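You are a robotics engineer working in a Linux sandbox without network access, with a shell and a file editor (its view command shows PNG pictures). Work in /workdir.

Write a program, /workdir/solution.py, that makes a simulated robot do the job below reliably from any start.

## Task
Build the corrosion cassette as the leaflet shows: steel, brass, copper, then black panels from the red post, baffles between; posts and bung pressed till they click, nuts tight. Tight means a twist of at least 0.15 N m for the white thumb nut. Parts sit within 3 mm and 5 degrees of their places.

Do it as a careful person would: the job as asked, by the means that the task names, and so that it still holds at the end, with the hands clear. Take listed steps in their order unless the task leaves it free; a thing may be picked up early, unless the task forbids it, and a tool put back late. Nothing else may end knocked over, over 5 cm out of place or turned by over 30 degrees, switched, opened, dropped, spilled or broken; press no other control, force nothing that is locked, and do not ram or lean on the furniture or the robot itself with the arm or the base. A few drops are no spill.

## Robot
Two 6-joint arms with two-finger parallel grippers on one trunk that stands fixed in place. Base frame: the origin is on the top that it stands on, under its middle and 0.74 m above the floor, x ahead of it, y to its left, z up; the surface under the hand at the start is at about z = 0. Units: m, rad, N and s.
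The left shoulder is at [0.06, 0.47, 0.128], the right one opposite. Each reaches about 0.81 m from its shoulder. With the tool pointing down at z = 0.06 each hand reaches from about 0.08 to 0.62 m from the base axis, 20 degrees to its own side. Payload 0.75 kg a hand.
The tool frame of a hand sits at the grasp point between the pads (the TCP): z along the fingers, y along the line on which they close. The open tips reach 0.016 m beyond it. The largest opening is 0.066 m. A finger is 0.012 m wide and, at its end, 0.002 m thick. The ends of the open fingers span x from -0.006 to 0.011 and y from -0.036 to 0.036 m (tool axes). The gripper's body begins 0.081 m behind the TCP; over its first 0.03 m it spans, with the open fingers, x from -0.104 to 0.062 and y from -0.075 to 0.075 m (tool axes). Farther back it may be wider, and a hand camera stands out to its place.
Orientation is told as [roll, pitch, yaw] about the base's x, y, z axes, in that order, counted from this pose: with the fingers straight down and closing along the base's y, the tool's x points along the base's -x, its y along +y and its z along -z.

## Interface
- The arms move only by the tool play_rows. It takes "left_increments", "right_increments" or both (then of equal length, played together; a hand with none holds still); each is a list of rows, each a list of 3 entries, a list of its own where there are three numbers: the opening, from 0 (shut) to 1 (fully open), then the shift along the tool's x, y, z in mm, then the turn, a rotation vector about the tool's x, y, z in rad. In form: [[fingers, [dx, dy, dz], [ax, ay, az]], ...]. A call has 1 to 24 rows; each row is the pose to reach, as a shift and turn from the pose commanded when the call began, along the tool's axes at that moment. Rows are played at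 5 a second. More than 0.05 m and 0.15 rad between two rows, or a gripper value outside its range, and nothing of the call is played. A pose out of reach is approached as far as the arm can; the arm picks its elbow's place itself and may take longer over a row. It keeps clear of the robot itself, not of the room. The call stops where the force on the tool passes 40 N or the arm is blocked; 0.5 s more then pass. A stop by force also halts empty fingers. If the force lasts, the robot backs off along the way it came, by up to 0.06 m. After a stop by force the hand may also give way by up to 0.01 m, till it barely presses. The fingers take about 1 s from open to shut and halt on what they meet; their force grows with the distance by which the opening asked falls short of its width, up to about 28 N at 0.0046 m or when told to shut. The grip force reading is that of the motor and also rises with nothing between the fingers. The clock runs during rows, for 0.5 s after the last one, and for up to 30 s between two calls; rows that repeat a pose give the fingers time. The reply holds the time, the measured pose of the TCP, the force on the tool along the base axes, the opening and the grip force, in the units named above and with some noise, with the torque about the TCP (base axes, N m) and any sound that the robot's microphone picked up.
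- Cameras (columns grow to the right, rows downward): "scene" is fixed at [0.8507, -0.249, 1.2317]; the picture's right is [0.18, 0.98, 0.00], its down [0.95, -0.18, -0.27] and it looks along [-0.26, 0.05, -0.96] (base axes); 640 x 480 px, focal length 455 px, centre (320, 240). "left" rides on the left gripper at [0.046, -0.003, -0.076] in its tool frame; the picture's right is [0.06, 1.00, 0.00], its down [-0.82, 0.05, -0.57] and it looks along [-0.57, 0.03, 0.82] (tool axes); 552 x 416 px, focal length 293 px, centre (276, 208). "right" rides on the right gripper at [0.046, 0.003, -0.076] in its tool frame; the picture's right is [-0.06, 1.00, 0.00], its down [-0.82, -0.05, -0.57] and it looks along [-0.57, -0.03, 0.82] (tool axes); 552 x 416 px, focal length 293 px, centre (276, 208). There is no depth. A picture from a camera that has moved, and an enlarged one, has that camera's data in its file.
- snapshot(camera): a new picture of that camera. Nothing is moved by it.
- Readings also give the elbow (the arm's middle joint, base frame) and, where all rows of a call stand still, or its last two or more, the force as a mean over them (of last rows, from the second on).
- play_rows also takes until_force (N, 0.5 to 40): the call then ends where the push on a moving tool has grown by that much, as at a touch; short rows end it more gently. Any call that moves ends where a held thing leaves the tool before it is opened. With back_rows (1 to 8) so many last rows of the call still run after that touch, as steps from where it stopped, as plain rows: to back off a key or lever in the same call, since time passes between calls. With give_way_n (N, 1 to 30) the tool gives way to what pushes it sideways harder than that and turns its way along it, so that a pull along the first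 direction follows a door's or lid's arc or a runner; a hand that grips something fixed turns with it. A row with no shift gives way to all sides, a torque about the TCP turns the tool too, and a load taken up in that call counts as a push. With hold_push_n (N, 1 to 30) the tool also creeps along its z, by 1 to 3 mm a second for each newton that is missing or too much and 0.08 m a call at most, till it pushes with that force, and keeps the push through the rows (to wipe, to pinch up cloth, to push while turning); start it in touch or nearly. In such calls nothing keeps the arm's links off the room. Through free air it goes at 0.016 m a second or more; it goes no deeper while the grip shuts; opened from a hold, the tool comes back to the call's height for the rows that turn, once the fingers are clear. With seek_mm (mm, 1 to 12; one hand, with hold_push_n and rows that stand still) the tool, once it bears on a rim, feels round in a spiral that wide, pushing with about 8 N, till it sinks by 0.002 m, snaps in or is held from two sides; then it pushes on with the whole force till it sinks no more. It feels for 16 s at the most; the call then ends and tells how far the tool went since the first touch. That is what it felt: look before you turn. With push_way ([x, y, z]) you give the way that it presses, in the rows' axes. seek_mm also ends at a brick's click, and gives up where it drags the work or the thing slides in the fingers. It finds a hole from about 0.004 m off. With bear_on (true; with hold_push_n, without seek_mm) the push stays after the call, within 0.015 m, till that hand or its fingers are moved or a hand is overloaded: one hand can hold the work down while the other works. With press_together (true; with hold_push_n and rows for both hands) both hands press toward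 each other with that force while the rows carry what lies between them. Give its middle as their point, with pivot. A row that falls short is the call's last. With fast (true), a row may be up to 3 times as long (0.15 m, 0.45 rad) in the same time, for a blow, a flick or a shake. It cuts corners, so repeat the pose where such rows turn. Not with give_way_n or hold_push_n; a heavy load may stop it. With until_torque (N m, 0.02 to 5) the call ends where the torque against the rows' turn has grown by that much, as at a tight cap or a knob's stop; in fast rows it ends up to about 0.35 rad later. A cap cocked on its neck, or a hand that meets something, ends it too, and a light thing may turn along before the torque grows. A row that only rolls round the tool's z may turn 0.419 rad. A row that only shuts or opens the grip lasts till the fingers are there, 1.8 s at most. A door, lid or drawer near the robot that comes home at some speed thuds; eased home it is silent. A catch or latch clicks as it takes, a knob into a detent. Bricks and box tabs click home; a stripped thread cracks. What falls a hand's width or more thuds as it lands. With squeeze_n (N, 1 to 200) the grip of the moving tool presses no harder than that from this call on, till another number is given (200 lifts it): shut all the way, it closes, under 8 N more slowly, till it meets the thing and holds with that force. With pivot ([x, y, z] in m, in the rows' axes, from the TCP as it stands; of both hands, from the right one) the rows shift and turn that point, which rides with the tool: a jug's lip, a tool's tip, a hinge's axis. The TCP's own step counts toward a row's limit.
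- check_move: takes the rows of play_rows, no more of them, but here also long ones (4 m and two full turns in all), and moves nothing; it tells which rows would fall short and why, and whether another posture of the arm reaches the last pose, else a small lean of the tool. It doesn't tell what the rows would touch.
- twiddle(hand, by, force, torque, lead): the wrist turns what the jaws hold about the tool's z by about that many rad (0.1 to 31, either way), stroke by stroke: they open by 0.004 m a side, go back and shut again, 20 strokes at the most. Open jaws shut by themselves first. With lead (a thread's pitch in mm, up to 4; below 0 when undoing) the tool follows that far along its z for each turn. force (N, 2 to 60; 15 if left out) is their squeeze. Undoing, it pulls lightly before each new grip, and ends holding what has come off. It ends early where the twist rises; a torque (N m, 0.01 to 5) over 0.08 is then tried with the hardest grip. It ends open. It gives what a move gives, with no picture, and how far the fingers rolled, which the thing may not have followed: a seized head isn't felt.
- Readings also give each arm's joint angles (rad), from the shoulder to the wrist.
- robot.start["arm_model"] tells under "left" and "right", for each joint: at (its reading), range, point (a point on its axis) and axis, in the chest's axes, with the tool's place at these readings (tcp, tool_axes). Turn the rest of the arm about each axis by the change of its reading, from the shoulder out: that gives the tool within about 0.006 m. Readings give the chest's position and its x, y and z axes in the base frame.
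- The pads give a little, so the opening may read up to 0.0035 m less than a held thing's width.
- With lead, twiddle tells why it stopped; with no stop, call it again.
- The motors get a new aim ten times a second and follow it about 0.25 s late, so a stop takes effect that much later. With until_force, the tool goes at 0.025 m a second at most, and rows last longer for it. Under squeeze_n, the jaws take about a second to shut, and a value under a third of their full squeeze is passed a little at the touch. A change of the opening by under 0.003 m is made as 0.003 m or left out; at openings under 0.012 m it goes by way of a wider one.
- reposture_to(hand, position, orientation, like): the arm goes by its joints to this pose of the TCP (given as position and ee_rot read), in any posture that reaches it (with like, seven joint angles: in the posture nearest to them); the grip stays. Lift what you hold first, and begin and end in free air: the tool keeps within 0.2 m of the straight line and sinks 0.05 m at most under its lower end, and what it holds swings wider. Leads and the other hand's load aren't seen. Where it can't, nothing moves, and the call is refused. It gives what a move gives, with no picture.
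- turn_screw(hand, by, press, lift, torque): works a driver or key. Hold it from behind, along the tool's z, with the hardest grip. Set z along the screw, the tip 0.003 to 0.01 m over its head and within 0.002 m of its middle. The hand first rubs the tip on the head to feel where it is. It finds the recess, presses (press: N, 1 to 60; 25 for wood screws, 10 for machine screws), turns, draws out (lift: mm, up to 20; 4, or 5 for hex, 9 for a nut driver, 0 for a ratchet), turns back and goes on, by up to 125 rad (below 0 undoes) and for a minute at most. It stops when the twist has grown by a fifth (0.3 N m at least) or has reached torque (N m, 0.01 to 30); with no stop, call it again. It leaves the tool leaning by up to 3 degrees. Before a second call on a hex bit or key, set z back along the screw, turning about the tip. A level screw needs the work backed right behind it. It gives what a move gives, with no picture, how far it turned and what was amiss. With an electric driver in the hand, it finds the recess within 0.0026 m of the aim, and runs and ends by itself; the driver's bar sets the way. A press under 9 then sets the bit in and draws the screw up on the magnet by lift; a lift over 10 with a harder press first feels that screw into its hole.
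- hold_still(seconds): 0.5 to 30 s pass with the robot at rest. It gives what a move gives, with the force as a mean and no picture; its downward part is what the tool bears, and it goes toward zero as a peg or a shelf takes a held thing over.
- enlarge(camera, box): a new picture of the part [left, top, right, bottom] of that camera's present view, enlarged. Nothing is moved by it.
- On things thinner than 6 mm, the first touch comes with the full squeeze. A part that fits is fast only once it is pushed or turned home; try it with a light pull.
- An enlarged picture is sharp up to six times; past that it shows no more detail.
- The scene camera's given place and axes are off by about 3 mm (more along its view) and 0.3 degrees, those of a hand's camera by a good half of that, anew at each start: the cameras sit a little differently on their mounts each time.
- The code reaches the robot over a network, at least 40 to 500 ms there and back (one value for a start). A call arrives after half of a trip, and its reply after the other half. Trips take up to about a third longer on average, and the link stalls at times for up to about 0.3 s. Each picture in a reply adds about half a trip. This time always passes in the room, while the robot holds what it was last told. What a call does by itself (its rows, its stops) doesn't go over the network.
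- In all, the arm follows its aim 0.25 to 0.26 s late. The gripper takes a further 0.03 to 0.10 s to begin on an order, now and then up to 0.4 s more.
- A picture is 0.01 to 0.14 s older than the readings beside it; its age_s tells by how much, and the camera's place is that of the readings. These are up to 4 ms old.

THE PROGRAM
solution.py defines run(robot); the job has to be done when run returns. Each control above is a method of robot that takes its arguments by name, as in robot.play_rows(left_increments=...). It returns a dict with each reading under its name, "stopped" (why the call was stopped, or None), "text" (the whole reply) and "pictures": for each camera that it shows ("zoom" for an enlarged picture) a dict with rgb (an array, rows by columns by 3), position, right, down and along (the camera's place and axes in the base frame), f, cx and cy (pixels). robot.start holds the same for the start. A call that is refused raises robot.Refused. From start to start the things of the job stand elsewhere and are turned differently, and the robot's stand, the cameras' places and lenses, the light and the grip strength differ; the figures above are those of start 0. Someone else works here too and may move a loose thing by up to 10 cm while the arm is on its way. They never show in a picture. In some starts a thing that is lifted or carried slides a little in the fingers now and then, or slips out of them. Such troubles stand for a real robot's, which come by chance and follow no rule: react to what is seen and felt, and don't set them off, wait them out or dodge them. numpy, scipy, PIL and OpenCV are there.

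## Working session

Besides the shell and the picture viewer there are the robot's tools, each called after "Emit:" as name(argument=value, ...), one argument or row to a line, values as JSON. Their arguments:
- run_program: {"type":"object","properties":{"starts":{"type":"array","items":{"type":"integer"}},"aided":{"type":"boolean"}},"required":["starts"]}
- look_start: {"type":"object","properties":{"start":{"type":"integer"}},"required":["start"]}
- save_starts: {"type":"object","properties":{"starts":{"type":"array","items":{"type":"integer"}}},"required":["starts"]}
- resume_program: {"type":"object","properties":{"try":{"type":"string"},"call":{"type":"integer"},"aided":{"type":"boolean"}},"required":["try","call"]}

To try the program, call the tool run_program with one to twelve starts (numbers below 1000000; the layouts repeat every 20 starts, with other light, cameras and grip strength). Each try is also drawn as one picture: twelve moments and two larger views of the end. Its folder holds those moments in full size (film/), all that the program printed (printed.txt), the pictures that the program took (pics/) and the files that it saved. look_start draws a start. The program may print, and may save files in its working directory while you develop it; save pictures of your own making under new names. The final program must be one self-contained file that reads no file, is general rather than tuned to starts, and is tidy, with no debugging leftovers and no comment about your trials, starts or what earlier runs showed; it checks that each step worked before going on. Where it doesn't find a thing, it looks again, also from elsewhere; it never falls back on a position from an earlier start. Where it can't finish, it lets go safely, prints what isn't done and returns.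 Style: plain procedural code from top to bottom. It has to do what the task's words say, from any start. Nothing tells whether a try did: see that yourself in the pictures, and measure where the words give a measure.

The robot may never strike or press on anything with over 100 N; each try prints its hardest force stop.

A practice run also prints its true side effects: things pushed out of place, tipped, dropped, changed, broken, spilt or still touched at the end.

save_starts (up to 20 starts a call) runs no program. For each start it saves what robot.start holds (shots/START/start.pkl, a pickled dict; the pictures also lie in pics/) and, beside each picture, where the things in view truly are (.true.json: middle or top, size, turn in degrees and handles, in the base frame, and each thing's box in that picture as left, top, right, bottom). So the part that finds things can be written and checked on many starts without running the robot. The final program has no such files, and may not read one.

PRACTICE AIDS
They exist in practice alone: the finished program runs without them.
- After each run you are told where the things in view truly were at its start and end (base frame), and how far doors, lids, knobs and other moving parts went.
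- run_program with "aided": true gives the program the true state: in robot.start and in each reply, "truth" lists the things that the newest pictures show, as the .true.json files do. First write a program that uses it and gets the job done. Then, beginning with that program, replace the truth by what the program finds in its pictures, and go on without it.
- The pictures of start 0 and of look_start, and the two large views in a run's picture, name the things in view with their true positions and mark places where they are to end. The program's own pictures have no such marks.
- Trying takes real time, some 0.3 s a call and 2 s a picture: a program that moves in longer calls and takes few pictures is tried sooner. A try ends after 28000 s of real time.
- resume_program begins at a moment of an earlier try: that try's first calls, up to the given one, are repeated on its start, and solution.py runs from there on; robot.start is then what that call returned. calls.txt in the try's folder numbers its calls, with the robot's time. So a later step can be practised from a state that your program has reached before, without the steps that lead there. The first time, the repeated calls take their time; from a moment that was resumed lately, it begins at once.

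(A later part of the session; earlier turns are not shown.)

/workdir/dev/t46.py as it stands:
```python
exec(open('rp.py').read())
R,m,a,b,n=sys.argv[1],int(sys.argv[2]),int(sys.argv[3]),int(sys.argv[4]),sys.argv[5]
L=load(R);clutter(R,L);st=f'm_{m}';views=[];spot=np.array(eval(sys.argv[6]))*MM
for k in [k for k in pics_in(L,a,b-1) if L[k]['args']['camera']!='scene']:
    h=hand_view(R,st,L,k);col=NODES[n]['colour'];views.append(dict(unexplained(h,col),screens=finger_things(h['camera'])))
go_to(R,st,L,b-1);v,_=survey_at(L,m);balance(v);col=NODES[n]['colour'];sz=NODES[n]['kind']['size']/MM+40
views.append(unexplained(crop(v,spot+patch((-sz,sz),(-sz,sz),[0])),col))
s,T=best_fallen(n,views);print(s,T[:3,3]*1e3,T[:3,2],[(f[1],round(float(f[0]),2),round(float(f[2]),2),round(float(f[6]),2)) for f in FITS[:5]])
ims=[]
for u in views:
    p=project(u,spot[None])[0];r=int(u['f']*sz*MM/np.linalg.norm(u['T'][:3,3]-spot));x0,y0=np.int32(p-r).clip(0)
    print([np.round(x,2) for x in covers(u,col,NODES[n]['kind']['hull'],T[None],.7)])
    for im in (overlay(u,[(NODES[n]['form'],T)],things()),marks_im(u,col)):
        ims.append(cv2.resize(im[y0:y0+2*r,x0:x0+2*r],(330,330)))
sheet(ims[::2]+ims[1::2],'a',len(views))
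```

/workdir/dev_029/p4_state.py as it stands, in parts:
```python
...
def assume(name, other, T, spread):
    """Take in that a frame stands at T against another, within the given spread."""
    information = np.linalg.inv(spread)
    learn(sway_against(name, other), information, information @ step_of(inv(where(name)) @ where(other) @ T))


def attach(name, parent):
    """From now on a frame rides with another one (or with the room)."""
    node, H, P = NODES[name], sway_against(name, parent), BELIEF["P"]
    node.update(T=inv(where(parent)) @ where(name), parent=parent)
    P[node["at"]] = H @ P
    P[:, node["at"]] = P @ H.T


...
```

```bash
cd /workdir/dev; grep -n "assume\|distance_transform_edt" p*.py x7.py e9.py dbg.py sim.py rp.py u.py t45.py t46.py; cat e9.py dbg.py
```

```text
p0_geom.py:3:from scipy.ndimage import distance_transform_edt
p4_state.py:155:def assume(name, other, T, spread):


def brief(x):
    if isinstance(x,np.ndarray): return ''
    if isinstance(x,(float,np.floating)): return round(float(x),4)
    return x if isinstance(x,(str,int,bool,range,type(None),np.bool_)) else ''
def wrap(fn,after=None):
    f=globals()[fn]
    def g(*a,**k):
        say('>',fn,*[brief(x) for x in a])
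        try: r=f(*a,**k)
        except Trouble as e:
            if not getattr(e,'said',0): say('TROUBLE',e);e.said=1;print(len(LOG),'trouble:',e)
            raise
        except Exception as e:
            if not getattr(e,'said',0): say('ERROR',traceback.format_exc()[-700:]);e.said=1;print(len(LOG),'error:',repr(e))
            raise
        if after: say('<',fn,brief(r),*after(r,*a))
        return r
    globals()[fn]=g
def offs(n,g):
    o,t=offset_of(n,g);return np.round(o*1e3,1),round(t,1)
def tilt(h): return f'tilt {angle(where(h)[:3,2],-Z):.0f} bend {joints(h)[2]:.2f}'
wrap('close_in',lambda r,h,n,g,w:(tilt(h),'w',ARM[h]['width']*1e3,np.round(step_of(inv(where(h))@where(n)@g)[:3]*1e3,1)))
wrap('hand_over');wrap('set_down');wrap('screw_down');wrap('find_loose',lambda r,n,v:(np.round(where(n)[:3,3]*1e3),np.round(where(n)[:3,2],2)))
wrap('lower',lambda r,n,g,a:(*offs(n,g),tilt(NODES[n]['parent'])))
wrap('insert',lambda r,n,g:offs(n,g));wrap('push_home',lambda r,n,f:offs(n,NODES[n]['place']))
wrap('bear_down',lambda r,h,p,f:(LINK['clicks'],));wrap('twist_taken',lambda r,*a:())
wrap('rule_out_lookalikes',lambda r,n,v:(np.round(where(n)[:3,3]*1e3),np.round(where(n)[:3,2],2),round(heading(where(n)[:3,0]))))
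def pose(T): return np.round(T[:3,3]*1e3),np.round(T[:3,2],2),np.round(T[:3,0],2)
wrap('take',lambda r,h,n,*a:(tilt(h),np.round(NODES[n]['T'][:3,3]*1e3,1)));wrap('draw_back');wrap('find_roll',lambda r,n,v:pose(where(n)))
wrap('search_round',lambda r,n,v,p:(np.round(p.mean(0)*1e3),r[0],*pose(r[1]),[(round(f[0],2),f[1]) for f in FITS[:4]]))
wrap('find_again',lambda r,n,v:(is_known(n),));wrap('find_fallen',lambda r,n,v:(is_known(n),*pose(where(n))));wrap('let_go_safely');wrap('parts_amiss',lambda r:(r,));wrap('set_fixture',lambda r,n,*a:pose(where(n)) if n in NODES else ())
_bf=best_fallen
def best_fallen(name,views):
    r=_bf(name,views);LOG[-1]['fallen']=dict(name=name,T=r[1],score=r[0],eye=views[0]['T']);return r
_bs=best_stroke
def best_stroke(s):
    r=_bs(s);say('stroke',r[0],round(angle(r[1][:3,2],-Z)),r[2],r[3]);return r
_sw=sweep
def sweep(hand,name,grip,first,last,*a,**k):
    r=_sw(hand,name,grip,first,last,*a,**k)
    if last<first: say('  sweep',first,last,LINK['reply'][hand+'_wrist_torque'][2],round(NODES[name]['T'][2,3]*1e3-99,1))
    return r
_do=do_step
def do_step(colour,kind,goal):
    k=[i for i,s in enumerate(ALL) if np.allclose(s[2],goal)][0]
    say('STEP',k,colour,kind,'t',LINK['reply']['time_s'],'real',round(time.time()-T0));snap_state(f'b{k}_{len(LOG)}');save_txt()
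    _do(colour,kind,goal)
_again=take_stock_again
def take_stock_again():
    snap_state(f'm_{len(LOG)}');_again()
def save_txt(): open('log.txt','w').write('\n'.join(TXT)+'\n')
wrap('do_step');wrap('take_stock_again')
ALL=steps()
if TODO: steps=lambda:[ALL[k] for k in TODO]
if STATE:
    begin=restore
    take_stock=(lambda:take_stock_again()) if MISHAP else lambda:None
_run=run
def run(robot):
    try: _run(robot)
    except Exception: print(traceback.format_exc()[-900:]);say(traceback.format_exc())
    finally:
        say('time',time.time()-T0)
        try:
            for k in range(3): picture_of('scene',apply(where('base'),patch((-170+k*110,-50+k*110),(-64,64),(0,120))))
        finally: save()


# ---- dev logging
import pickle, time, copy, traceback
FITS=[];LOG=[];TXT=[];T0=time.time()
def say(*a):
    TXT.append(f'[{len(LOG)}] '+' '.join(str(np.round(x,2).tolist()) if isinstance(x,(np.ndarray,float,np.floating)) else str(x) for x in a))
_call=call
def call(control,**a):
    r=_call(control,**a)
    e=dict(name=control,args=a,r={k:v for k,v in r.items() if k!='pictures'},n=len(LOG),last={k:v for k,v in LINK['reply'].items() if k not in('pictures','text','truth')},fits=[])
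    e['pics']={k:{**p,'rgb':cv2.imencode('.jpg',p['rgb'][:,:,::-1],[1,93])[1]} for k,p in r.get('pictures',{}).items()} or None
    e['arm']={h:{k:copy.copy(ARM[h][k]) for k in('q','aim','lag','lead','opening','holds','width')} for h in HANDS}
    e['where']={k:where(k) for k in NODES if 'joints' not in k};e['known']=[k for k in NODES if NODES[k].get('known')]
    e['offsets']={h:NODES[h+' joints']['offsets'] for h in HANDS}
    LOG.append(e)
    if r.get('stopped'): say('STOP',r['stopped'])
    if 'heard' in r.get('text',''): say('SOUND',[l for l in r['text'].split('\n') if 'heard' in l])
    return r
_try_fit=try_fit
def try_fit(name,view,*a,**k):
    f=_try_fit(name,view,*a,**k)
    if LOG and LOG[-1]['pics']: LOG[-1]['fits'].append(dict(name=name,rel=inv(view['T'])@f['T'],share=f['share'],count=f['count'],step=f['step'],info=f['information']))
    return f
_measure=measure;TAKEN=[];_believe=believe
def believe(found,*a):
    TAKEN.append(found);_believe(found,*a)
def measure(name,view,*a,**k):
    TAKEN.clear();n0=len(LOG[-1]['fits']);r=_measure(name,view,*a,**k)
    if LOG[-1]['fits'] and r is not None:
        f=TAKEN[0] if TAKEN else LOG[-1]['fits'][n0]
        if TAKEN and f['share']!=LOG[-1]['fits'][n0]['share']: say('  STRAY from',LOG[-1]['fits'][n0]['share'])
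        LOG[-1]['fits'][n0:]=[g for g in LOG[-1]['fits'][n0:] if g['share']==f['share']][:1]
        say('  fit',view['camera'],name,r,f['share'],f['count'],np.round(f['step'][:3]*1e3,1),np.round(np.degrees(f['step'][3:]),1))
    return r
def save():
    open('log.txt','w').write('\n'.join(TXT)+'\n');pickle.dump(dict(log=LOG,start=LINK['robot'].start if not STATE else None),open('log.pkl','wb'))
def snap_state(name='state'):
    keep=lambda d:{k:v for k,v in d.items() if k not in('kind','form')}
    pickle.dump(dict(n=len(LOG),clutter=ROOM.get('clutter'),nodes={k:keep(v) for k,v in NODES.items()},P=BELIEF['P'],arm=ARM,reply={k:v for k,v in LINK['reply'].items() if k not in('pictures','truth')},first={k:dict({a:b for a,b in v.items() if a!='rgb'},shape=v['rgb'].shape) for k,v in LINK['first pictures'].items()}),open(name+'.pkl','wb'))
def restore(robot):
    import base64,zlib
    S=pickle.loads(zlib.decompress(base64.b64decode(STATE)))
    LINK.update({'robot':robot,'first pictures':{k:dict(v,rgb=np.zeros(v['shape'],np.uint8)) for k,v in S['first'].items()},'reply':S['reply'],'clicks':0})
    NODES.clear();NODES.update(S['nodes']);BELIEF['P']=S['P'];ARM.update(S['arm']);ROOM['clutter']=S.get('clutter') or dict(T=np.eye(4),f=1,centre=np.zeros(2),mask=np.zeros((9,9),np.uint8))
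    for n,v in NODES.items():
        w=n.split()
        if n in('base','rack','board','leaflet'): v['form']=dict(base=BASE,rack=RACK,board=BOARD,leaflet=LEAFLET)[n]
        elif 'colour' in v: v['kind']=KINDS[w[0]] if w[0] in KINDS else KINDS[w[-1]];v['form']=v['kind']['form']
    LOG.extend(dict(pics=None,name='old',n=k,fits=[]) for k in range(S['n']))
    call('hold_still',seconds=0.5);map_room()
```

```bash
cd /workdir/dev; head -8 p0_geom.py; sed -n 145,170p p4_state.py
```

```text
import cv2
import numpy as np
from scipy.ndimage import distance_transform_edt
from scipy.optimize import linear_sum_assignment
from scipy.spatial import ConvexHull, cKDTree
from scipy.spatial.transform import Rotation

MM = 0.001
    change = gain @ pull
    P = P - gain @ information @ H @ P
    BELIEF["P"] = (P + P.T) / 2
    for node in NODES.values():
        if "offsets" in node:
            node["offsets"] = node["offsets"] + change[node["at"]]
        else:
            node["T"] = node["T"] @ frame_of(change[node["at"]])


def assume(name, other, T, spread):
    """Take in that a frame stands at T against another, within the given spread."""
    information = np.linalg.inv(spread)
    learn(sway_against(name, other), information, information @ step_of(inv(where(name)) @ where(other) @ T))


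def attach(name, parent):
    """From now on a frame rides with another one (or with the room)."""
    node, H, P = NODES[name], sway_against(name, parent), BELIEF["P"]
    node.update(T=inv(where(parent)) @ where(name), parent=parent)
    P[node["at"]] = H @ P
    P[:, node["at"]] = P @ H.T


def forget_flex(hand, before):
    """What the arm bends beyond its joint offsets holds only near one posture."""
```

```bash
cd /workdir/dev; python3 - <<'E'
s=open('p0_geom.py').read().replace("from scipy.ndimage import distance_transform_edt\n","");open('p0_geom.py','w').write(s)
s=open('p4_state.py').read()
a=s.index("def assume(");b=s.index("def attach(")
open('p4_state.py','w').write(s[:a]+s[b:])
E
python3 lint.py; python3 go.py None; mkdir -p ../dev_029; ls -d ../dev_029/* | head -3; cp p[0-9]*.py ../dev_029/; wc ../solution.py
```

```text
unused ['run']
2463 lines
../dev_029/p0_geom.py
../dev_029/p1_shapes.py
../dev_029/p2_parts.py
  2585  16442 130188 ../solution.py
```

Emit:
run_program(
  starts=[160,161,164,167],
)

```text
start 160: the program ran to its end; ended at 2693 s after 1369 calls; force stops 4, the hardest at 49 N; side effects: none; picture: runs/029_start160/film.png
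truly, at the start (base frame, m): cassette base middle [0.49, -0.013, 0.016], turned 85.0 degrees; slotted rail middle [0.582, 0.216, 0.017], turned 178.0 degrees; slotted rail middle [0.515, 0.274, 0.017], turned 180.0 degrees; steel panel middle [0.55, -0.279, 0.036], turned 90.0 degrees; steel panel middle [0.625, -0.321, 0.036], turned 90.0 degrees; white baffle middle [0.475, -0.363, 0.036], turned 90.0 degrees; brass panel middle [0.625, -0.237, 0.036], turned 90.0 degrees; brass panel middle [0.475, -0.321, 0.036], turned 90.0 degrees; white baffle middle [0.55, -0.363, 0.036], turned 90.0 degrees; copper panel middle [0.625, -0.363, 0.036], turned 90.0 degrees; copper panel middle [0.55, -0.237, 0.036], turned 90.0 degrees; white baffle middle [0.475, -0.279, 0.036], turned 90.0 degrees; anodised panel middle [0.625, -0.279, 0.036], turned 90.0 degrees; anodised panel middle [0.55, -0.321, 0.036], turned 90.0 degrees; keeper bar middle [0.516, 0.32, 0.02], turned 180.0 degrees; purple lot tag middle [0.398, -0.27, 0.027], turned 90.0 degrees
truly, at the end (base frame, m): cassette base middle [0.488, -0.013, 0.016], turned 85.0 degrees; slotted rail middle [0.464, -0.011, 0.029], turned 85.0 degrees; slotted rail middle [0.513, -0.016, 0.029], turned -95.0 degrees; steel panel middle [0.48, -0.113, 0.056], turned 85.0 degrees; steel panel middle [0.481, -0.093, 0.056], turned 85.0 degrees; white baffle middle [0.489, -0.013, 0.056], turned 85.0 degrees; brass panel middle [0.487, -0.033, 0.056], turned 85.0 degrees; brass panel middle [0.485, -0.053, 0.056], turned 85.0 degrees; white baffle middle [0.495, 0.046, 0.056], turned -95.0 degrees; copper panel middle [0.492, 0.027, 0.056], turned -95.0 degrees; copper panel middle [0.491, 0.007, 0.056], turned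 -95.0 degrees; white baffle middle [0.484, -0.073, 0.056], turned 85.0 degrees; anodised panel middle [0.498, 0.086, 0.056], turned -95.0 degrees; anodised panel middle [0.497, 0.066, 0.056], turned -95.0 degrees; keeper bar middle [0.488, -0.014, 0.093], turned 85.0 degrees; purple lot tag middle [0.548, 0.053, 0.039], turned 85.0 degrees
418 trouble: the panel 11 has slipped out of the right hand
The cassette is built.

start 161: the program ran to its end; ended at 2288 s after 1212 calls; force stops 0; side effects: none; picture: runs/029_start161/film.png
truly, at the start (base frame, m): cassette base middle [0.499, -0.107, 0.016], turned 65.0 degrees; slotted rail middle [0.483, 0.411, 0.011], turned -6.0 degrees; slotted rail middle [0.515, 0.174, 0.017], turned 180.0 degrees; steel panel middle [0.544, -0.392, 0.036], turned 88.0 degrees; steel panel middle [0.617, -0.437, 0.036], turned 88.0 degrees; white baffle middle [0.465, -0.473, 0.036], turned 88.0 degrees; brass panel middle [0.62, -0.353, 0.036], turned 88.0 degrees; brass panel middle [0.467, -0.431, 0.036], turned 88.0 degrees; white baffle middle [0.54, -0.476, 0.036], turned 88.0 degrees; copper panel middle [0.615, -0.479, 0.036], turned 88.0 degrees; copper panel middle [0.545, -0.35, 0.036], turned 88.0 degrees; white baffle middle [0.469, -0.389, 0.036], turned 88.0 degrees; anodised panel middle [0.619, -0.395, 0.036], turned 88.0 degrees; anodised panel middle [0.542, -0.434, 0.036], turned 88.0 degrees; keeper bar middle [0.516, 0.22, 0.02], turned 180.0 degrees; purple lot tag middle [0.392, -0.377, 0.027], turned 88.0 degrees
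truly, at the end (base frame, m): cassette base middle [0.492, -0.101, 0.016], turned 69.0 degrees; slotted rail middle [0.515, -0.11, 0.029], turned -111.0 degrees; slotted rail middle [0.47, -0.092, 0.029], turned 69.0 degrees; steel panel middle [0.456, -0.194, 0.056], turned 69.0 degrees; steel panel middle [0.464, -0.176, 0.056], turned -112.0 degrees; white baffle middle [0.471, -0.157, 0.056], turned 69.0 degrees; brass panel middle [0.485, -0.12, 0.056], turned 69.0 degrees; brass panel middle [0.477, -0.138, 0.056], turned -111.0 degrees; white baffle middle [0.515, -0.046, 0.056], turned -111.0 degrees; copper panel middle [0.508, -0.065, 0.056], turned -111.0 degrees; copper panel middle [0.5, -0.082, 0.056], turned 69.0 degrees; white baffle middle [0.493, -0.101, 0.056], turned -111.0 degrees; anodised panel middle [0.522, -0.027, 0.056], turned -111.0 degrees; anodised panel middle [0.529, -0.008, 0.056], turned -112.0 degrees; keeper bar middle [0.492, -0.102, 0.093], turned 69.0 degrees; purple lot tag middle [0.567, -0.056, 0.039], turned 69.0 degrees
The cassette is built.

start 164: the program ran to its end; ended at 2727 s after 1282 calls; force stops 0; side effects: none; picture: runs/029_start164/film.png
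truly, at the start (base frame, m): cassette base middle [0.488, 0.007, 0.016], turned 110.0 degrees; slotted rail middle [0.515, 0.232, 0.017], turned 180.0 degrees; slotted rail middle [0.515, 0.274, 0.017], turned 180.0 degrees; steel panel middle [0.55, -0.279, 0.036], turned 90.0 degrees; steel panel middle [0.625, -0.321, 0.036], turned 90.0 degrees; white baffle middle [0.475, -0.363, 0.036], turned 90.0 degrees; brass panel middle [0.625, -0.237, 0.036], turned 90.0 degrees; brass panel middle [0.475, -0.321, 0.036], turned 90.0 degrees; white baffle middle [0.55, -0.363, 0.036], turned 90.0 degrees; copper panel middle [0.625, -0.363, 0.036], turned 90.0 degrees; copper panel middle [0.55, -0.237, 0.036], turned 90.0 degrees; white baffle middle [0.475, -0.279, 0.036], turned 90.0 degrees; anodised panel middle [0.625, -0.279, 0.036], turned 90.0 degrees; anodised panel middle [0.55, -0.321, 0.036], turned 90.0 degrees; keeper bar middle [0.516, 0.32, 0.02], turned 180.0 degrees; purple lot tag middle [0.398, -0.27, 0.027], turned 90.0 degrees
truly, at the end (base frame, m): cassette base middle [0.487, 0.007, 0.016], turned 109.0 degrees; slotted rail middle [0.465, -0.002, 0.029], turned 109.0 degrees; slotted rail middle [0.51, 0.014, 0.029], turned -71.0 degrees; steel panel middle [0.514, -0.069, 0.056], turned 109.0 degrees; white baffle middle [0.468, 0.063, 0.056], turned 109.0 degrees; brass panel middle [0.495, -0.012, 0.056], turned 109.0 degrees; brass panel middle [0.5, -0.032, 0.056], turned 109.0 degrees; white baffle middle [0.488, 0.007, 0.056], turned 109.0 degrees; copper panel middle [0.475, 0.045, 0.056], turned 109.0 degrees; copper panel middle [0.482, 0.026, 0.056], turned 109.0 degrees; white baffle middle [0.508, -0.05, 0.056], turned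 109.0 degrees; anodised panel middle [0.455, 0.101, 0.056], turned -71.0 degrees; anodised panel middle [0.461, 0.082, 0.056], turned -71.0 degrees; keeper bar middle [0.487, 0.006, 0.093], turned 109.0 degrees; purple lot tag middle [0.514, 0.091, 0.039], turned 109.0 degrees; red post middle [0.536, -0.133, 0.059], turned 19.0 degrees
The cassette is built.

start 167: the program ran to its end; ended at 2370 s after 1120 calls; force stops 4, the hardest at 44 N; side effects: none; picture: runs/029_start167/film.png
truly, at the start (base frame, m): cassette base middle [0.448, 0.012, 0.016], turned 88.0 degrees; slotted rail middle [0.469, 0.228, 0.017], turned -179.0 degrees; slotted rail middle [0.469, 0.27, 0.017], turned -179.0 degrees; steel panel middle [0.498, -0.281, 0.036], turned 87.0 degrees; steel panel middle [0.57, -0.327, 0.036], turned 87.0 degrees; white baffle middle [0.418, -0.361, 0.036], turned 87.0 degrees; brass panel middle [0.575, -0.243, 0.036], turned 87.0 degrees; brass panel middle [0.421, -0.319, 0.036], turned 87.0 degrees; white baffle middle [0.493, -0.365, 0.036], turned 87.0 degrees; copper panel middle [0.568, -0.369, 0.036], turned 87.0 degrees; copper panel middle [0.5, -0.239, 0.036], turned 87.0 degrees; white baffle middle [0.423, -0.277, 0.036], turned 87.0 degrees; anodised panel middle [0.573, -0.285, 0.036], turned 87.0 degrees; anodised panel middle [0.496, -0.323, 0.036], turned 87.0 degrees; keeper bar middle [0.469, 0.316, 0.02], turned -179.0 degrees; purple lot tag middle [0.347, -0.264, 0.027], turned 87.0 degrees
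truly, at the end (base frame, m): cassette base middle [0.446, -0.003, 0.016], turned 89.0 degrees; slotted rail middle [0.422, -0.002, 0.029], turned 89.0 degrees; slotted rail middle [0.47, -0.003, 0.029], turned -91.0 degrees; steel panel middle [0.445, -0.102, 0.056], turned 89.0 degrees; steel panel middle [0.445, -0.082, 0.056], turned 89.0 degrees; white baffle middle [0.446, -0.003, 0.056], turned 89.0 degrees; brass panel middle [0.446, -0.022, 0.056], turned 89.0 degrees; brass panel middle [0.445, -0.042, 0.056], turned 89.0 degrees; white baffle middle [0.447, 0.057, 0.056], turned -91.0 degrees; copper panel middle [0.447, 0.037, 0.056], turned -91.0 degrees; copper panel middle [0.446, 0.017, 0.056], turned -91.0 degrees; white baffle middle [0.446, -0.062, 0.056], turned 89.0 degrees; anodised panel middle [0.447, 0.097, 0.056], turned -91.0 degrees; anodised panel middle [0.447, 0.077, 0.056], turned -91.0 degrees; keeper bar middle [0.446, -0.003, 0.093], turned -91.0 degrees; purple lot tag middle [0.5, 0.066, 0.039], turned 90.0 degrees
The cassette is built.
```

```bash
cd /workdir/dev; cat fin.py; rm -f ../pics/a.png; python3 fin.py 029_start160 029_start161 029_start164 029_start167; for r in 160 161 164 167; do echo == $r; grep -n "TROUBLE\|STOP\|SOUND\|STEP\|amiss\|twist" ../runs/029_start$r/log.txt | cut -c1-150; done
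```

```text
import sys
exec(open('u.py').read())
ims=[]
for r in sys.argv[1:]:
    L=load(r);ims+=[label(pic(e)["rgb"],r) for e in L[-3:]]
sheet(ims,'a',3,0.7)
== 160
78:[47] STEP 0 orange bung t 122.5 real 124
136:[108] STOP stopped in row 5 (right hand): the force on the tool passed its limit at 40 N (the readings are from after the stop); the commanded pos
152:[130] STOP stopped in row 4 (right hand): the force on the tool passed its limit at 41 N (the readings are from after the stop); the commanded pos
161:[152] STOP stopped in row 3 (right hand): the force on the tool passed its limit at 49 N (the readings are from after the stop); the commanded pos
170:[172] STOP stopped in row 3 (right hand): the force on the tool passed its limit at 43 N (the readings are from after the stop); the commanded pos
178:[178] STEP 1 blue rail t 351.7 real 363
225:[225] STEP 2 blue rail t 446.7 real 468
262:[264] STEP 3 steel panel t 525.6 real 546
297:[299] STEP 4 steel panel t 587.1 real 616
332:[334] STEP 5 white panel t 647.1 real 685
367:[374] STEP 6 brass panel t 713.9 real 764
402:[409] STEP 7 brass panel t 774.2 real 841
411:[418] STOP stopped in row 7 (right hand): the held thing left the tool; the commanded pose is now the measured one
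412:[418] TROUBLE the panel 11 has slipped out of the right hand
439:[439] STEP 7 brass panel t 841.3 real 918
476:[468] STEP 8 white panel t 905.6 real 989
510:[502] STEP 9 copper panel t 961.1 real 1053
605:[585] STEP 10 copper panel t 1110.7 real 1247
665:[646] STEP 11 white panel t 1218.8 real 1404
720:[702] STEP 12 black panel t 1330.0 real 1544
770:[747] STEP 13 black panel t 1421.3 real 1673
816:[798] STEP 14 red post t 1526.5 real 1819
861:[845] SOUND ['heard: snap']
874:[852] STEP 15 green post t 1638.0 real 1976
909:[888] SOUND ['heard: snap']
922:[895] STEP 16 grey keeper t 1706.0 real 2075
959:[931] STEP 17 white nut t 1768.9 real 2159
1072:[1106] STOP stopped in row 11 (right hand): the torque grew by the amount asked; the commanded pose is now the measured one
1077:[1109] > twist_taken right nut 1   24
1084:[1123] < twist_taken 0.33
1086:[1124] STEP 18 white nut t 2181.9 real 2830
1208:[1300] STOP stopped in row 4 (left hand): the torque grew by the amount asked; the commanded pose is now the measured one
1213:[1303] > twist_taken left nut 2   24
1220:[1315] < twist_taken 0.29
1222:[1316] STEP 19 purple tag t 2587.5 real 3571
1272:[1365] > parts_amiss
1293:[1366] < parts_amiss  []
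== 161
69:[43] STEP 0 orange bung t 101.8 real 109
121:[89] SOUND ['heard: snap']
137:[97] STEP 1 blue rail t 207.3 real 238
184:[138] STEP 2 blue rail t 281.7 real 323
232:[179] STEP 3 steel panel t 347.0 real 403
267:[210] STEP 4 steel panel t 398.6 real 459
302:[243] STEP 5 white panel t 452.4 real 521
337:[273] STEP 6 brass panel t 507.9 real 584
372:[305] STEP 7 brass panel t 561.4 real 651
407:[336] STEP 8 white panel t 618.5 real 722
442:[372] STEP 9 copper panel t 677.6 real 809
478:[402] STEP 10 copper panel t 724.6 real 877
532:[453] STEP 11 white panel t 816.1 real 1006
578:[495] STEP 12 black panel t 901.6 real 1116
624:[543] STEP 13 black panel t 992.4 real 1238
669:[593] STEP 14 red post t 1093.4 real 1372
711:[634] SOUND ['heard: snap']
724:[641] STEP 15 green post t 1186.9 real 1489
755:[667] SOUND ['heard: snap']
771:[675] STEP 16 grey keeper t 1233.2 real 1550
819:[721] STEP 17 white nut t 1318.8 real 1659
933:[885] STOP stopped in row 3 (right hand): the torque grew by the amount asked; the commanded pose is now the measured one
938:[888] > twist_taken right nut 1   24
948:[904] < twist_taken 0.31
950:[905] STEP 18 white nut t 1715.4 real 2326
1135:[1151] STOP stopped in row 4 (left hand): the torque grew by the amount asked; the commanded pose is now the measured one
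1140:[1154] > twist_taken left nut 2   24
1151:[1173] < twist_taken 0.23
1153:[1174] STEP 19 purple tag t 2211.8 real 3366
1190:[1208] > parts_amiss
1210:[1209] < parts_amiss  []
== 164
76:[45] STEP 0 orange bung t 120.9 real 120
128:[101] SOUND ['heard: snap']
142:[108] STEP 1 blue rail t 259.1 real 274
201:[167] STEP 2 blue rail t 394.1 real 424
239:[202] STEP 3 steel panel t 461.7 real 493
274:[231] STEP 4 steel panel t 514.6 real 544
309:[267] STEP 5 white panel t 583.1 real 620
344:[295] STEP 6 brass panel t 638.0 real 682
379:[329] STEP 7 brass panel t 702.8 real 757
414:[366] STEP 8 white panel t 769.9 real 853
451:[397] STEP 9 copper panel t 830.2 real 930
486:[432] STEP 10 copper panel t 891.5 real 1026
531:[477] STEP 11 white panel t 975.0 real 1143
598:[543] STEP 12 black panel t 1102.9 real 1320
664:[618] STEP 13 black panel t 1255.7 real 1506
732:[692] STEP 14 red post t 1408.5 real 1715
776:[737] SOUND ['heard: snap']
789:[744] STEP 15 green post t 1532.5 real 1885
822:[779] SOUND ['heard: snap']
837:[787] STEP 16 grey keeper t 1614.6 real 2001
872:[823] STEP 17 white nut t 1695.6 real 2096
1038:[1047] STOP stopped in row 4 (right hand): the torque grew by the amount asked; the commanded pose is now the measured one
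1043:[1050] > twist_taken right nut 2   24
1051:[1064] < twist_taken 0.33
1053:[1065] STEP 18 white nut t 2235.0 real 3009
1155:[1207] STOP stopped in row 14 (left hand): the torque grew by the amount asked; the commanded pose is now the measured one
1160:[1210] > twist_taken left nut 1   24
1171:[1225] < twist_taken 0.25
1173:[1226] STEP 19 purple tag t 2611.3 real 3651
1220:[1278] > parts_amiss
1242:[1279] < parts_amiss  []
== 167
74:[46] STEP 0 orange bung t 121.4 real 120
118:[88] STOP stopped in row 4 (left hand): the force on the tool passed its limit at 40 N (the readings are from after the stop); the commanded pose 
134:[111] STOP stopped in row 4 (right hand): the force on the tool passed its limit at 42 N (the readings are from after the stop); the commanded pos
143:[129] STOP stopped in row 4 (right hand): the force on the tool passed its limit at 44 N (the readings are from after the stop); the commanded pos
152:[150] STOP stopped in row 3 (right hand): the force on the tool passed its limit at 43 N (the readings are from after the stop); the commanded pos
158:[155] STEP 1 blue rail t 315.1 real 337
196:[191] STEP 2 blue rail t 381.8 real 409
238:[231] STEP 3 steel panel t 469.8 real 505
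273:[259] STEP 4 steel panel t 518.2 real 566
308:[290] STEP 5 white panel t 571.8 real 635
343:[318] STEP 6 brass panel t 621.2 real 694
378:[351] STEP 7 brass panel t 678.3 real 771
413:[382] STEP 8 white panel t 731.4 real 840
448:[411] STEP 9 copper panel t 787.4 real 909
495:[453] STEP 10 copper panel t 882.9 real 1029
541:[496] STEP 11 white panel t 975.0 real 1149
587:[545] STEP 12 black panel t 1089.3 real 1297
633:[592] STEP 13 black panel t 1198.5 real 1428
678:[634] STEP 14 red post t 1288.7 real 1535
720:[675] SOUND ['heard: snap']
733:[682] STEP 15 green post t 1396.3 real 1688
768:[714] SOUND ['heard: snap']
781:[721] STEP 16 grey keeper t 1457.4 real 1781
819:[755] STEP 17 white nut t 1520.0 real 1861
925:[865] STOP stopped in row 14 (right hand): the torque grew by the amount asked; the commanded pose is now the measured one
930:[868] > twist_taken right nut 1   24
941:[885] < twist_taken 0.32
943:[886] STEP 18 white nut t 1861.5 real 2512
1039:[1019] STOP stopped in row 13 (left hand): the held thing left the tool; the commanded pose is now the measured one
1044:[1022] > twist_taken left nut 2   24
1052:[1038] STOP stopped in row 3 (left hand): the held thing left the tool; the commanded pose is now the measured one
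1056:[1041] < twist_taken -0.04
1062:[1050] > twist_taken left nut 2   
1072:[1066] < twist_taken 0.32
1074:[1067] STEP 19 purple tag t 2267.4 real 3331
1122:[1116] > parts_amiss
1143:[1117] < parts_amiss  []
```

```bash
cd /workdir/dev; sed -n 78,180p ../runs/029_start160/log.txt | cut -c1-220; echo; sed -n 100,160p ../runs/029_start167/log.txt | cut -c1-220
```

```text
[47] STEP 0 orange bung t 122.5 real 124
[47] > take left bung  0.02 
[47] > close_in left bung  0.02
[49]   fit scene base True 0.95 350 [-0.2, 0.2, -0.3] [-0.0, 0.0, -0.0]
[49]   fit scene board True 0.82 111 [0.6, -0.0, 0.1] [0.0, 0.0, 0.1]
[49]   fit scene rack True 0.9 350 [0.0, -0.2, 0.5] [0.1, 0.1, -0.0]
[50]   fit left board True 0.95 76 [0.8, 0.1, 0.4] [0.0, -0.1, -0.1]
[50]   fit left bung True 0.88 136 [-0.0, 0.3, -2.7] [-0.3, -0.0, 0.0]
[50] > rule_out_lookalikes bung 
[50] < rule_out_lookalikes None [700.0, 335.0, 9.0] [0.24, -0.97, -0.01] 14
[54] < close_in True tilt 30 bend 0.70 w 23.7 [0.7, 0.5, 0.4]
[56]   fit left bung True 0.95 105 [0.7, 0.9, -0.3] [-0.8, -0.4, 0.1]
[56] < take None tilt 30 bend 0.66 [2.6, 3.8, 13.5]
[56] > set_down bung 
[58]   fit left bung True 0.98 116 [0.5, -0.2, 0.3] [0.3, 0.3, 0.0]
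[65]   fit left bung True 0.8 152 [4.7, 4.3, 0.2] [0.2, -0.2, 0.1]
[65] > take right bung  0.02 
[65] > close_in right bung  0.02
[69]   fit scene base True 0.94 350 [-0.1, 0.2, -0.3] [-0.0, 0.0, 0.0]
[69]   fit scene board True 0.87 289 [0.3, -0.2, -0.0] [0.1, 0.0, -0.1]
[69]   fit scene rack True 0.84 350 [0.0, -0.1, 0.4] [0.0, 0.1, -0.0]
[70]   fit right board True 0.85 76 [1.1, 0.4, 1.6] [0.2, -0.0, -0.1]
[70]   fit right bung True 0.87 195 [-0.6, 0.1, -0.3] [0.0, 0.2, -0.0]
[70] > rule_out_lookalikes bung 
[70] < rule_out_lookalikes None [354.0, 93.0, 9.0] [0.34, -0.94, -0.0] 20
[76] < close_in True tilt 45 bend 0.91 w 16.6 [-0.0, 0.9, -0.3]
[78]   fit right bung True 0.99 146 [0.1, 0.1, 0.1] [0.1, -0.2, 0.1]
[78] < take None tilt 45 bend 0.87 [-3.3, -0.1, 18.0]
[78] > insert bung 
[81]   fit scene base True 0.97 350 [-0.1, 0.2, -0.2] [-0.0, 0.0, -0.0]
[81]   fit scene board True 0.86 288 [0.2, -0.1, 0.0] [0.1, 0.0, -0.1]
[81]   fit scene rack True 0.87 350 [-0.0, -0.1, 0.2] [0.0, 0.1, -0.0]
[84]   fit left base True 0.98 275 [-2.6, 0.1, 0.9] [0.1, -0.1, 0.2]
[84]   fit left bung True 0.97 107 [0.6, -0.3, 0.2] [-0.9, 0.5, -0.4]
[85]   fit right base True 1.0 110 [0.1, -0.2, -0.3] [0.1, -0.1, -0.1]
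[85]   fit right bung True 0.9 145 [-0.2, -0.2, 0.1] [0.5, -0.1, 0.2]
[88]   fit left base True 0.99 249 [-0.0, 0.0, 0.3] [0.0, -0.1, -0.1]
[88]   fit left bung True 0.96 105 [0.1, 0.3, 0.5] [-0.1, -0.0, -0.0]
[89]   fit right base True 1.0 154 [0.1, 0.2, -0.0] [0.0, 0.0, 0.0]
[89]   fit right bung True 0.89 140 [-0.3, -0.0, 0.4] [0.2, 0.0, 0.0]
[89] > lower bung  
[94]   fit left base True 0.98 227 [-0.2, 0.1, 0.1] [0.0, -0.1, -0.1]
[94]   fit left bung True 0.98 78 [0.4, 0.2, 0.3] [0.3, 0.9, -0.3]
[95]   fit right base True 1.0 160 [0.3, 0.1, -0.1] [0.0, -0.0, 0.0]
[95]   fit right bung True 0.9 139 [-0.3, -0.2, 0.0] [-0.1, -0.5, 0.2]
[95] > bear_down right bung range(8, 33, 4)
[97]   fit left base True 0.98 217 [-0.2, 0.1, -0.1] [0.0, -0.1, -0.0]
[97]   fit left bung True 0.98 76 [0.8, 0.5, 0.7] [0.3, 0.4, -0.1]
[99]   fit left base True 1.0 206 [-0.3, -0.0, -0.1] [0.0, -0.0, 0.0]
[99]   fit left bung True 0.98 76 [0.8, 0.5, 1.0] [0.3, 0.1, 0.1]
[101]   fit left base True 1.0 190 [-0.2, -0.0, -0.0] [0.0, -0.1, 0.0]
[101]   fit left bung True 0.99 69 [0.6, 0.5, 0.1] [0.3, -0.2, 0.2]
[103]   fit left base True 1.0 178 [-0.1, -0.0, -0.1] [0.0, -0.0, 0.0]
[103]   fit left bung True 0.95 60 [-0.1, -0.1, 0.3] [-0.3, 0.4, -0.3]
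[105]   fit left base True 1.0 187 [-0.1, 0.1, -0.1] [0.0, -0.1, 0.0]
[105]   fit left bung True 0.98 58 [-0.1, -0.0, 0.1] [-0.3, 0.1, -0.2]
[107]   fit left base True 1.0 184 [-0.1, 0.2, -0.1] [0.0, -0.0, -0.0]
[107]   fit left bung True 0.93 58 [-0.0, -0.2, 0.2] [-0.7, 0.0, -0.2]
[108] STOP stopped in row 5 (right hand): the force on the tool passed its limit at 40 N (the readings are from after the stop); the commanded pose is now the measured one
[109] < bear_down None 0
[110]   fit left base True 1.0 184 [-0.2, 0.0, -0.1] [0.0, -0.0, -0.0]
[110]   fit left bung True 0.96 59 [-0.1, 0.3, -0.7] [0.2, 0.2, -0.1]
[111]   fit right base True 1.0 164 [0.2, 0.0, 0.0] [-0.0, 0.1, 0.1]
[111]   fit right bung True 0.86 118 [-0.5, -0.3, 0.1] [-0.2, -0.4, 0.1]
[111] < lower True [-0.2, 0.2, 0.3] 1.1 tilt 44 bend 1.20
[114]   fit left base True 0.97 324 [-0.3, -0.1, -0.0] [-0.0, -0.0, -0.0]
[114]   fit left bung True 0.91 120 [-1.9, -0.4, -2.6] [-0.4, -0.3, -0.1]
[115]   fit right base True 1.0 190 [-0.2, -0.4, 0.0] [0.2, 0.1, 0.0]
[115]   fit right bung True 0.94 150 [0.5, 0.1, 0.7] [-0.3, -0.3, 0.0]
[115] < insert None [-0.0, -0.1, 0.0] 0.2
[115] > push_home bung range(12, 37, 4)
[118]   fit right base True 0.98 195 [-0.1, 0.6, 0.4] [0.5, 0.1, -0.1]
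[118]   fit right bung True 0.95 149 [0.1, -0.3, -0.3] [-0.4, -0.3, 0.0]
[123] > bear_down right bung range(12, 37, 4)
[130] STOP stopped in row 4 (right hand): the force on the tool passed its limit at 41 N (the readings are from after the stop); the commanded pose is now the measured one
[131] < bear_down None 0
[135]   fit right base True 0.99 195 [0.0, 0.2, 0.1] [0.2, 0.1, -0.0]
[135]   fit right bung True 0.94 147 [0.5, -0.3, -0.5] [-0.7, 0.0, 0.0]
[135] < push_home None [0.4, -0.4, -0.5] 1.0
[135] > push_home bung range(12, 37, 4)
[137]   fit right base True 1.0 165 [-0.0, 0.5, 0.4] [0.2, -0.2, -0.0]
[137]   fit right bung True 0.98 144 [0.2, 0.3, -0.1] [0.2, -0.4, 0.0]
[145] > bear_down right bung range(12, 37, 4)
[152] STOP stopped in row 3 (right hand): the force on the tool passed its limit at 49 N (the readings are from after the stop); the commanded pose is now the measured one
[153] < bear_down None 0
[157]   fit right base True 1.0 164 [-0.1, 0.1, 0.3] [0.3, 0.1, 0.0]
[157]   fit right bung True 0.98 144 [0.1, 0.1, 0.1] [0.0, -0.5, 0.0]
[157] < push_home None [0.5, -0.1, -0.3] 1.2
[157] > push_home bung range(12, 37, 4)
[160]   fit right base True 0.97 141 [0.3, 0.5, -0.3] [0.2, -0.1, -0.1]
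[160]   fit right bung True 0.96 131 [-0.2, -0.0, 0.4] [0.1, 0.2, 0.0]
[166] > bear_down right bung range(12, 37, 4)
[172] STOP stopped in row 3 (right hand): the force on the tool passed its limit at 43 N (the readings are from after the stop); the commanded pose is now the measured one
[173] < bear_down None 0
[177]   fit right base True 0.96 144 [0.1, 0.3, 0.1] [0.2, -0.0, -0.0]
[177]   fit right bung True 0.96 134 [-0.5, 0.1, 0.5] [0.5, 1.5, -0.0]
[178]   fit scene base True 0.98 350 [0.1, -0.0, -0.8] [-0.1, -0.1, -0.1]
[178]   fit scene bung True 0.93 68 [-0.2, 0.0, 0.2] [0.3, 0.4, -0.0]
[178] < push_home None [-0.1, -0.0, 0.4] 0.5
[178] > do_step blue rail 
[178] STEP 1 blue rail t 351.7 real 363
[178] > take left rail 2  0.01 
[178] > close_in left rail 2  0.01

[67] > lower bung  
[74]   fit right base True 0.95 350 [-0.3, -0.0, 0.0] [-0.0, 0.0, 0.0]
[74]   fit right bung True 0.98 117 [0.1, 0.5, -0.1] [1.2, 0.0, -0.2]
[75]   fit left base True 0.99 316 [0.1, 0.1, 0.0] [0.1, 0.0, -0.1]
[75]   fit left bung True 0.95 119 [-0.1, -0.3, 0.1] [-0.3, -0.3, 0.2]
[75] > bear_down left bung range(8, 33, 4)
[77]   fit right base True 0.91 350 [-0.0, -0.1, -0.0] [-0.1, 0.0, 0.0]
[77]   fit right bung True 0.99 115 [0.1, -0.1, -0.1] [-0.1, 0.1, -0.1]
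[79]   fit right base True 0.91 350 [-0.0, -0.1, 0.0] [-0.0, -0.0, -0.0]
[79]   fit right bung True 0.99 115 [0.4, -0.1, 0.1] [0.2, 0.3, -0.2]
[81]   fit right base True 0.9 350 [-0.0, -0.1, 0.0] [-0.0, -0.0, -0.0]
[81]   fit right bung True 0.99 81 [-0.3, -0.1, -0.4] [-1.1, 1.5, -0.7]
[83]   fit right base True 0.94 350 [-0.0, -0.2, -0.3] [-0.0, -0.0, -0.0]
[83]   fit right bung True 1.0 74 [0.4, 0.4, 0.2] [0.7, 0.0, -0.1]
[85]   fit right base True 0.92 350 [-0.0, -0.2, -0.2] [-0.0, 0.0, -0.0]
[85]   fit right bung True 1.0 75 [0.4, 0.4, 0.2] [0.1, -0.1, 0.0]
[87]   fit right base True 0.92 350 [0.1, -0.1, -0.3] [0.0, 0.0, -0.0]
[87]   fit right bung True 0.99 77 [0.6, -0.2, 2.1] [-0.2, -0.6, 0.4]
[88] STOP stopped in row 4 (left hand): the force on the tool passed its limit at 40 N (the readings are from after the stop); the commanded pose is now the measured one
[89] < bear_down None 0
[90]   fit right base True 0.96 350 [0.0, 0.0, 0.1] [0.0, 0.0, 0.0]
[90]   fit right bung True 0.99 80 [-0.0, -0.1, 1.1] [-0.2, -0.2, 0.2]
[91]   fit left base True 1.0 153 [0.2, -0.0, 0.3] [0.2, -0.0, -0.2]
[91]   fit left bung True 0.93 79 [-1.0, -1.5, 1.8] [-1.2, 0.0, 0.2]
[91] < lower True [0.1, 0.1, 0.0] 1.3 tilt 45 bend 0.84
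[94]   fit right base True 0.95 350 [-0.0, 0.1, 0.1] [0.0, -0.0, -0.0]
[94]   fit right bung True 0.97 133 [-0.5, 2.2, -2.4] [0.7, -0.1, -0.0]
[95]   fit left base True 0.97 252 [-0.2, -0.4, 0.2] [0.1, 0.0, -0.1]
[95]   fit left bung True 0.96 127 [-0.0, -0.6, 0.2] [-0.5, -0.2, 0.0]
[95] < insert None [0.1, 0.0, 0.1] 1.0
[95] > push_home bung range(12, 37, 4)
[99]   fit right base True 1.0 155 [0.0, -0.2, 0.4] [0.4, 0.1, -0.0]
[99]   fit right bung True 0.98 149 [0.3, -0.2, -0.2] [-0.4, -0.1, 0.0]
[104] > bear_down right bung range(12, 37, 4)
[111] STOP stopped in row 4 (right hand): the force on the tool passed its limit at 42 N (the readings are from after the stop); the commanded pose is now the measured one
[112] < bear_down None 0
[116]   fit right base True 1.0 163 [-0.6, -0.1, 0.5] [0.3, 0.1, -0.1]
[116]   fit right bung True 0.99 147 [0.3, -0.3, -0.5] [-0.1, -1.2, 0.0]
[116] < push_home None [0.3, -0.2, -0.4] 0.7
[116] > push_home bung range(12, 37, 4)
[118]   fit right base True 0.93 249 [0.1, -0.2, 0.4] [0.2, 0.3, -0.1]
[118]   fit right bung True 0.94 150 [-0.1, -0.2, 0.0] [0.2, 0.1, 0.0]
[123] > bear_down right bung range(12, 37, 4)
[129] STOP stopped in row 4 (right hand): the force on the tool passed its limit at 44 N (the readings are from after the stop); the commanded pose is now the measured one
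[130] < bear_down None 0
[134]   fit right base True 0.94 247 [-0.2, 0.1, -0.1] [0.1, 0.2, -0.2]
[134]   fit right bung True 0.98 149 [-0.1, 0.0, -0.0] [0.2, -0.0, -0.0]
[134] < push_home None [0.1, -0.3, -0.4] 0.4
[134] > push_home bung range(12, 37, 4)
[136]   fit right base True 0.93 249 [0.0, 0.1, -0.1] [0.1, 0.1, -0.1]
[136]   fit right bung True 0.97 150 [-0.0, 0.1, -0.0] [0.0, 0.0, -0.0]
[143] > bear_down right bung range(12, 37, 4)
[150] STOP stopped in row 3 (right hand): the force on the tool passed its limit at 43 N (the readings are from after the stop); the commanded pose is now the measured one
[151] < bear_down None 0
[155]   fit right base True 0.92 247 [-0.1, -0.4, 0.2] [0.1, 0.1, -0.1]
[155]   fit right bung True 0.95 152 [-0.0, 0.0, 0.1] [-0.0, 0.1, -0.0]
[155] < push_home None [0.1, -0.2, -0.3] 0.4
[155] > do_step blue rail 
[155] STEP 1 blue rail t 315.1 real 337
[155] > take left rail 2  0.01 
[155] > close_in left rail 2  0.01
```

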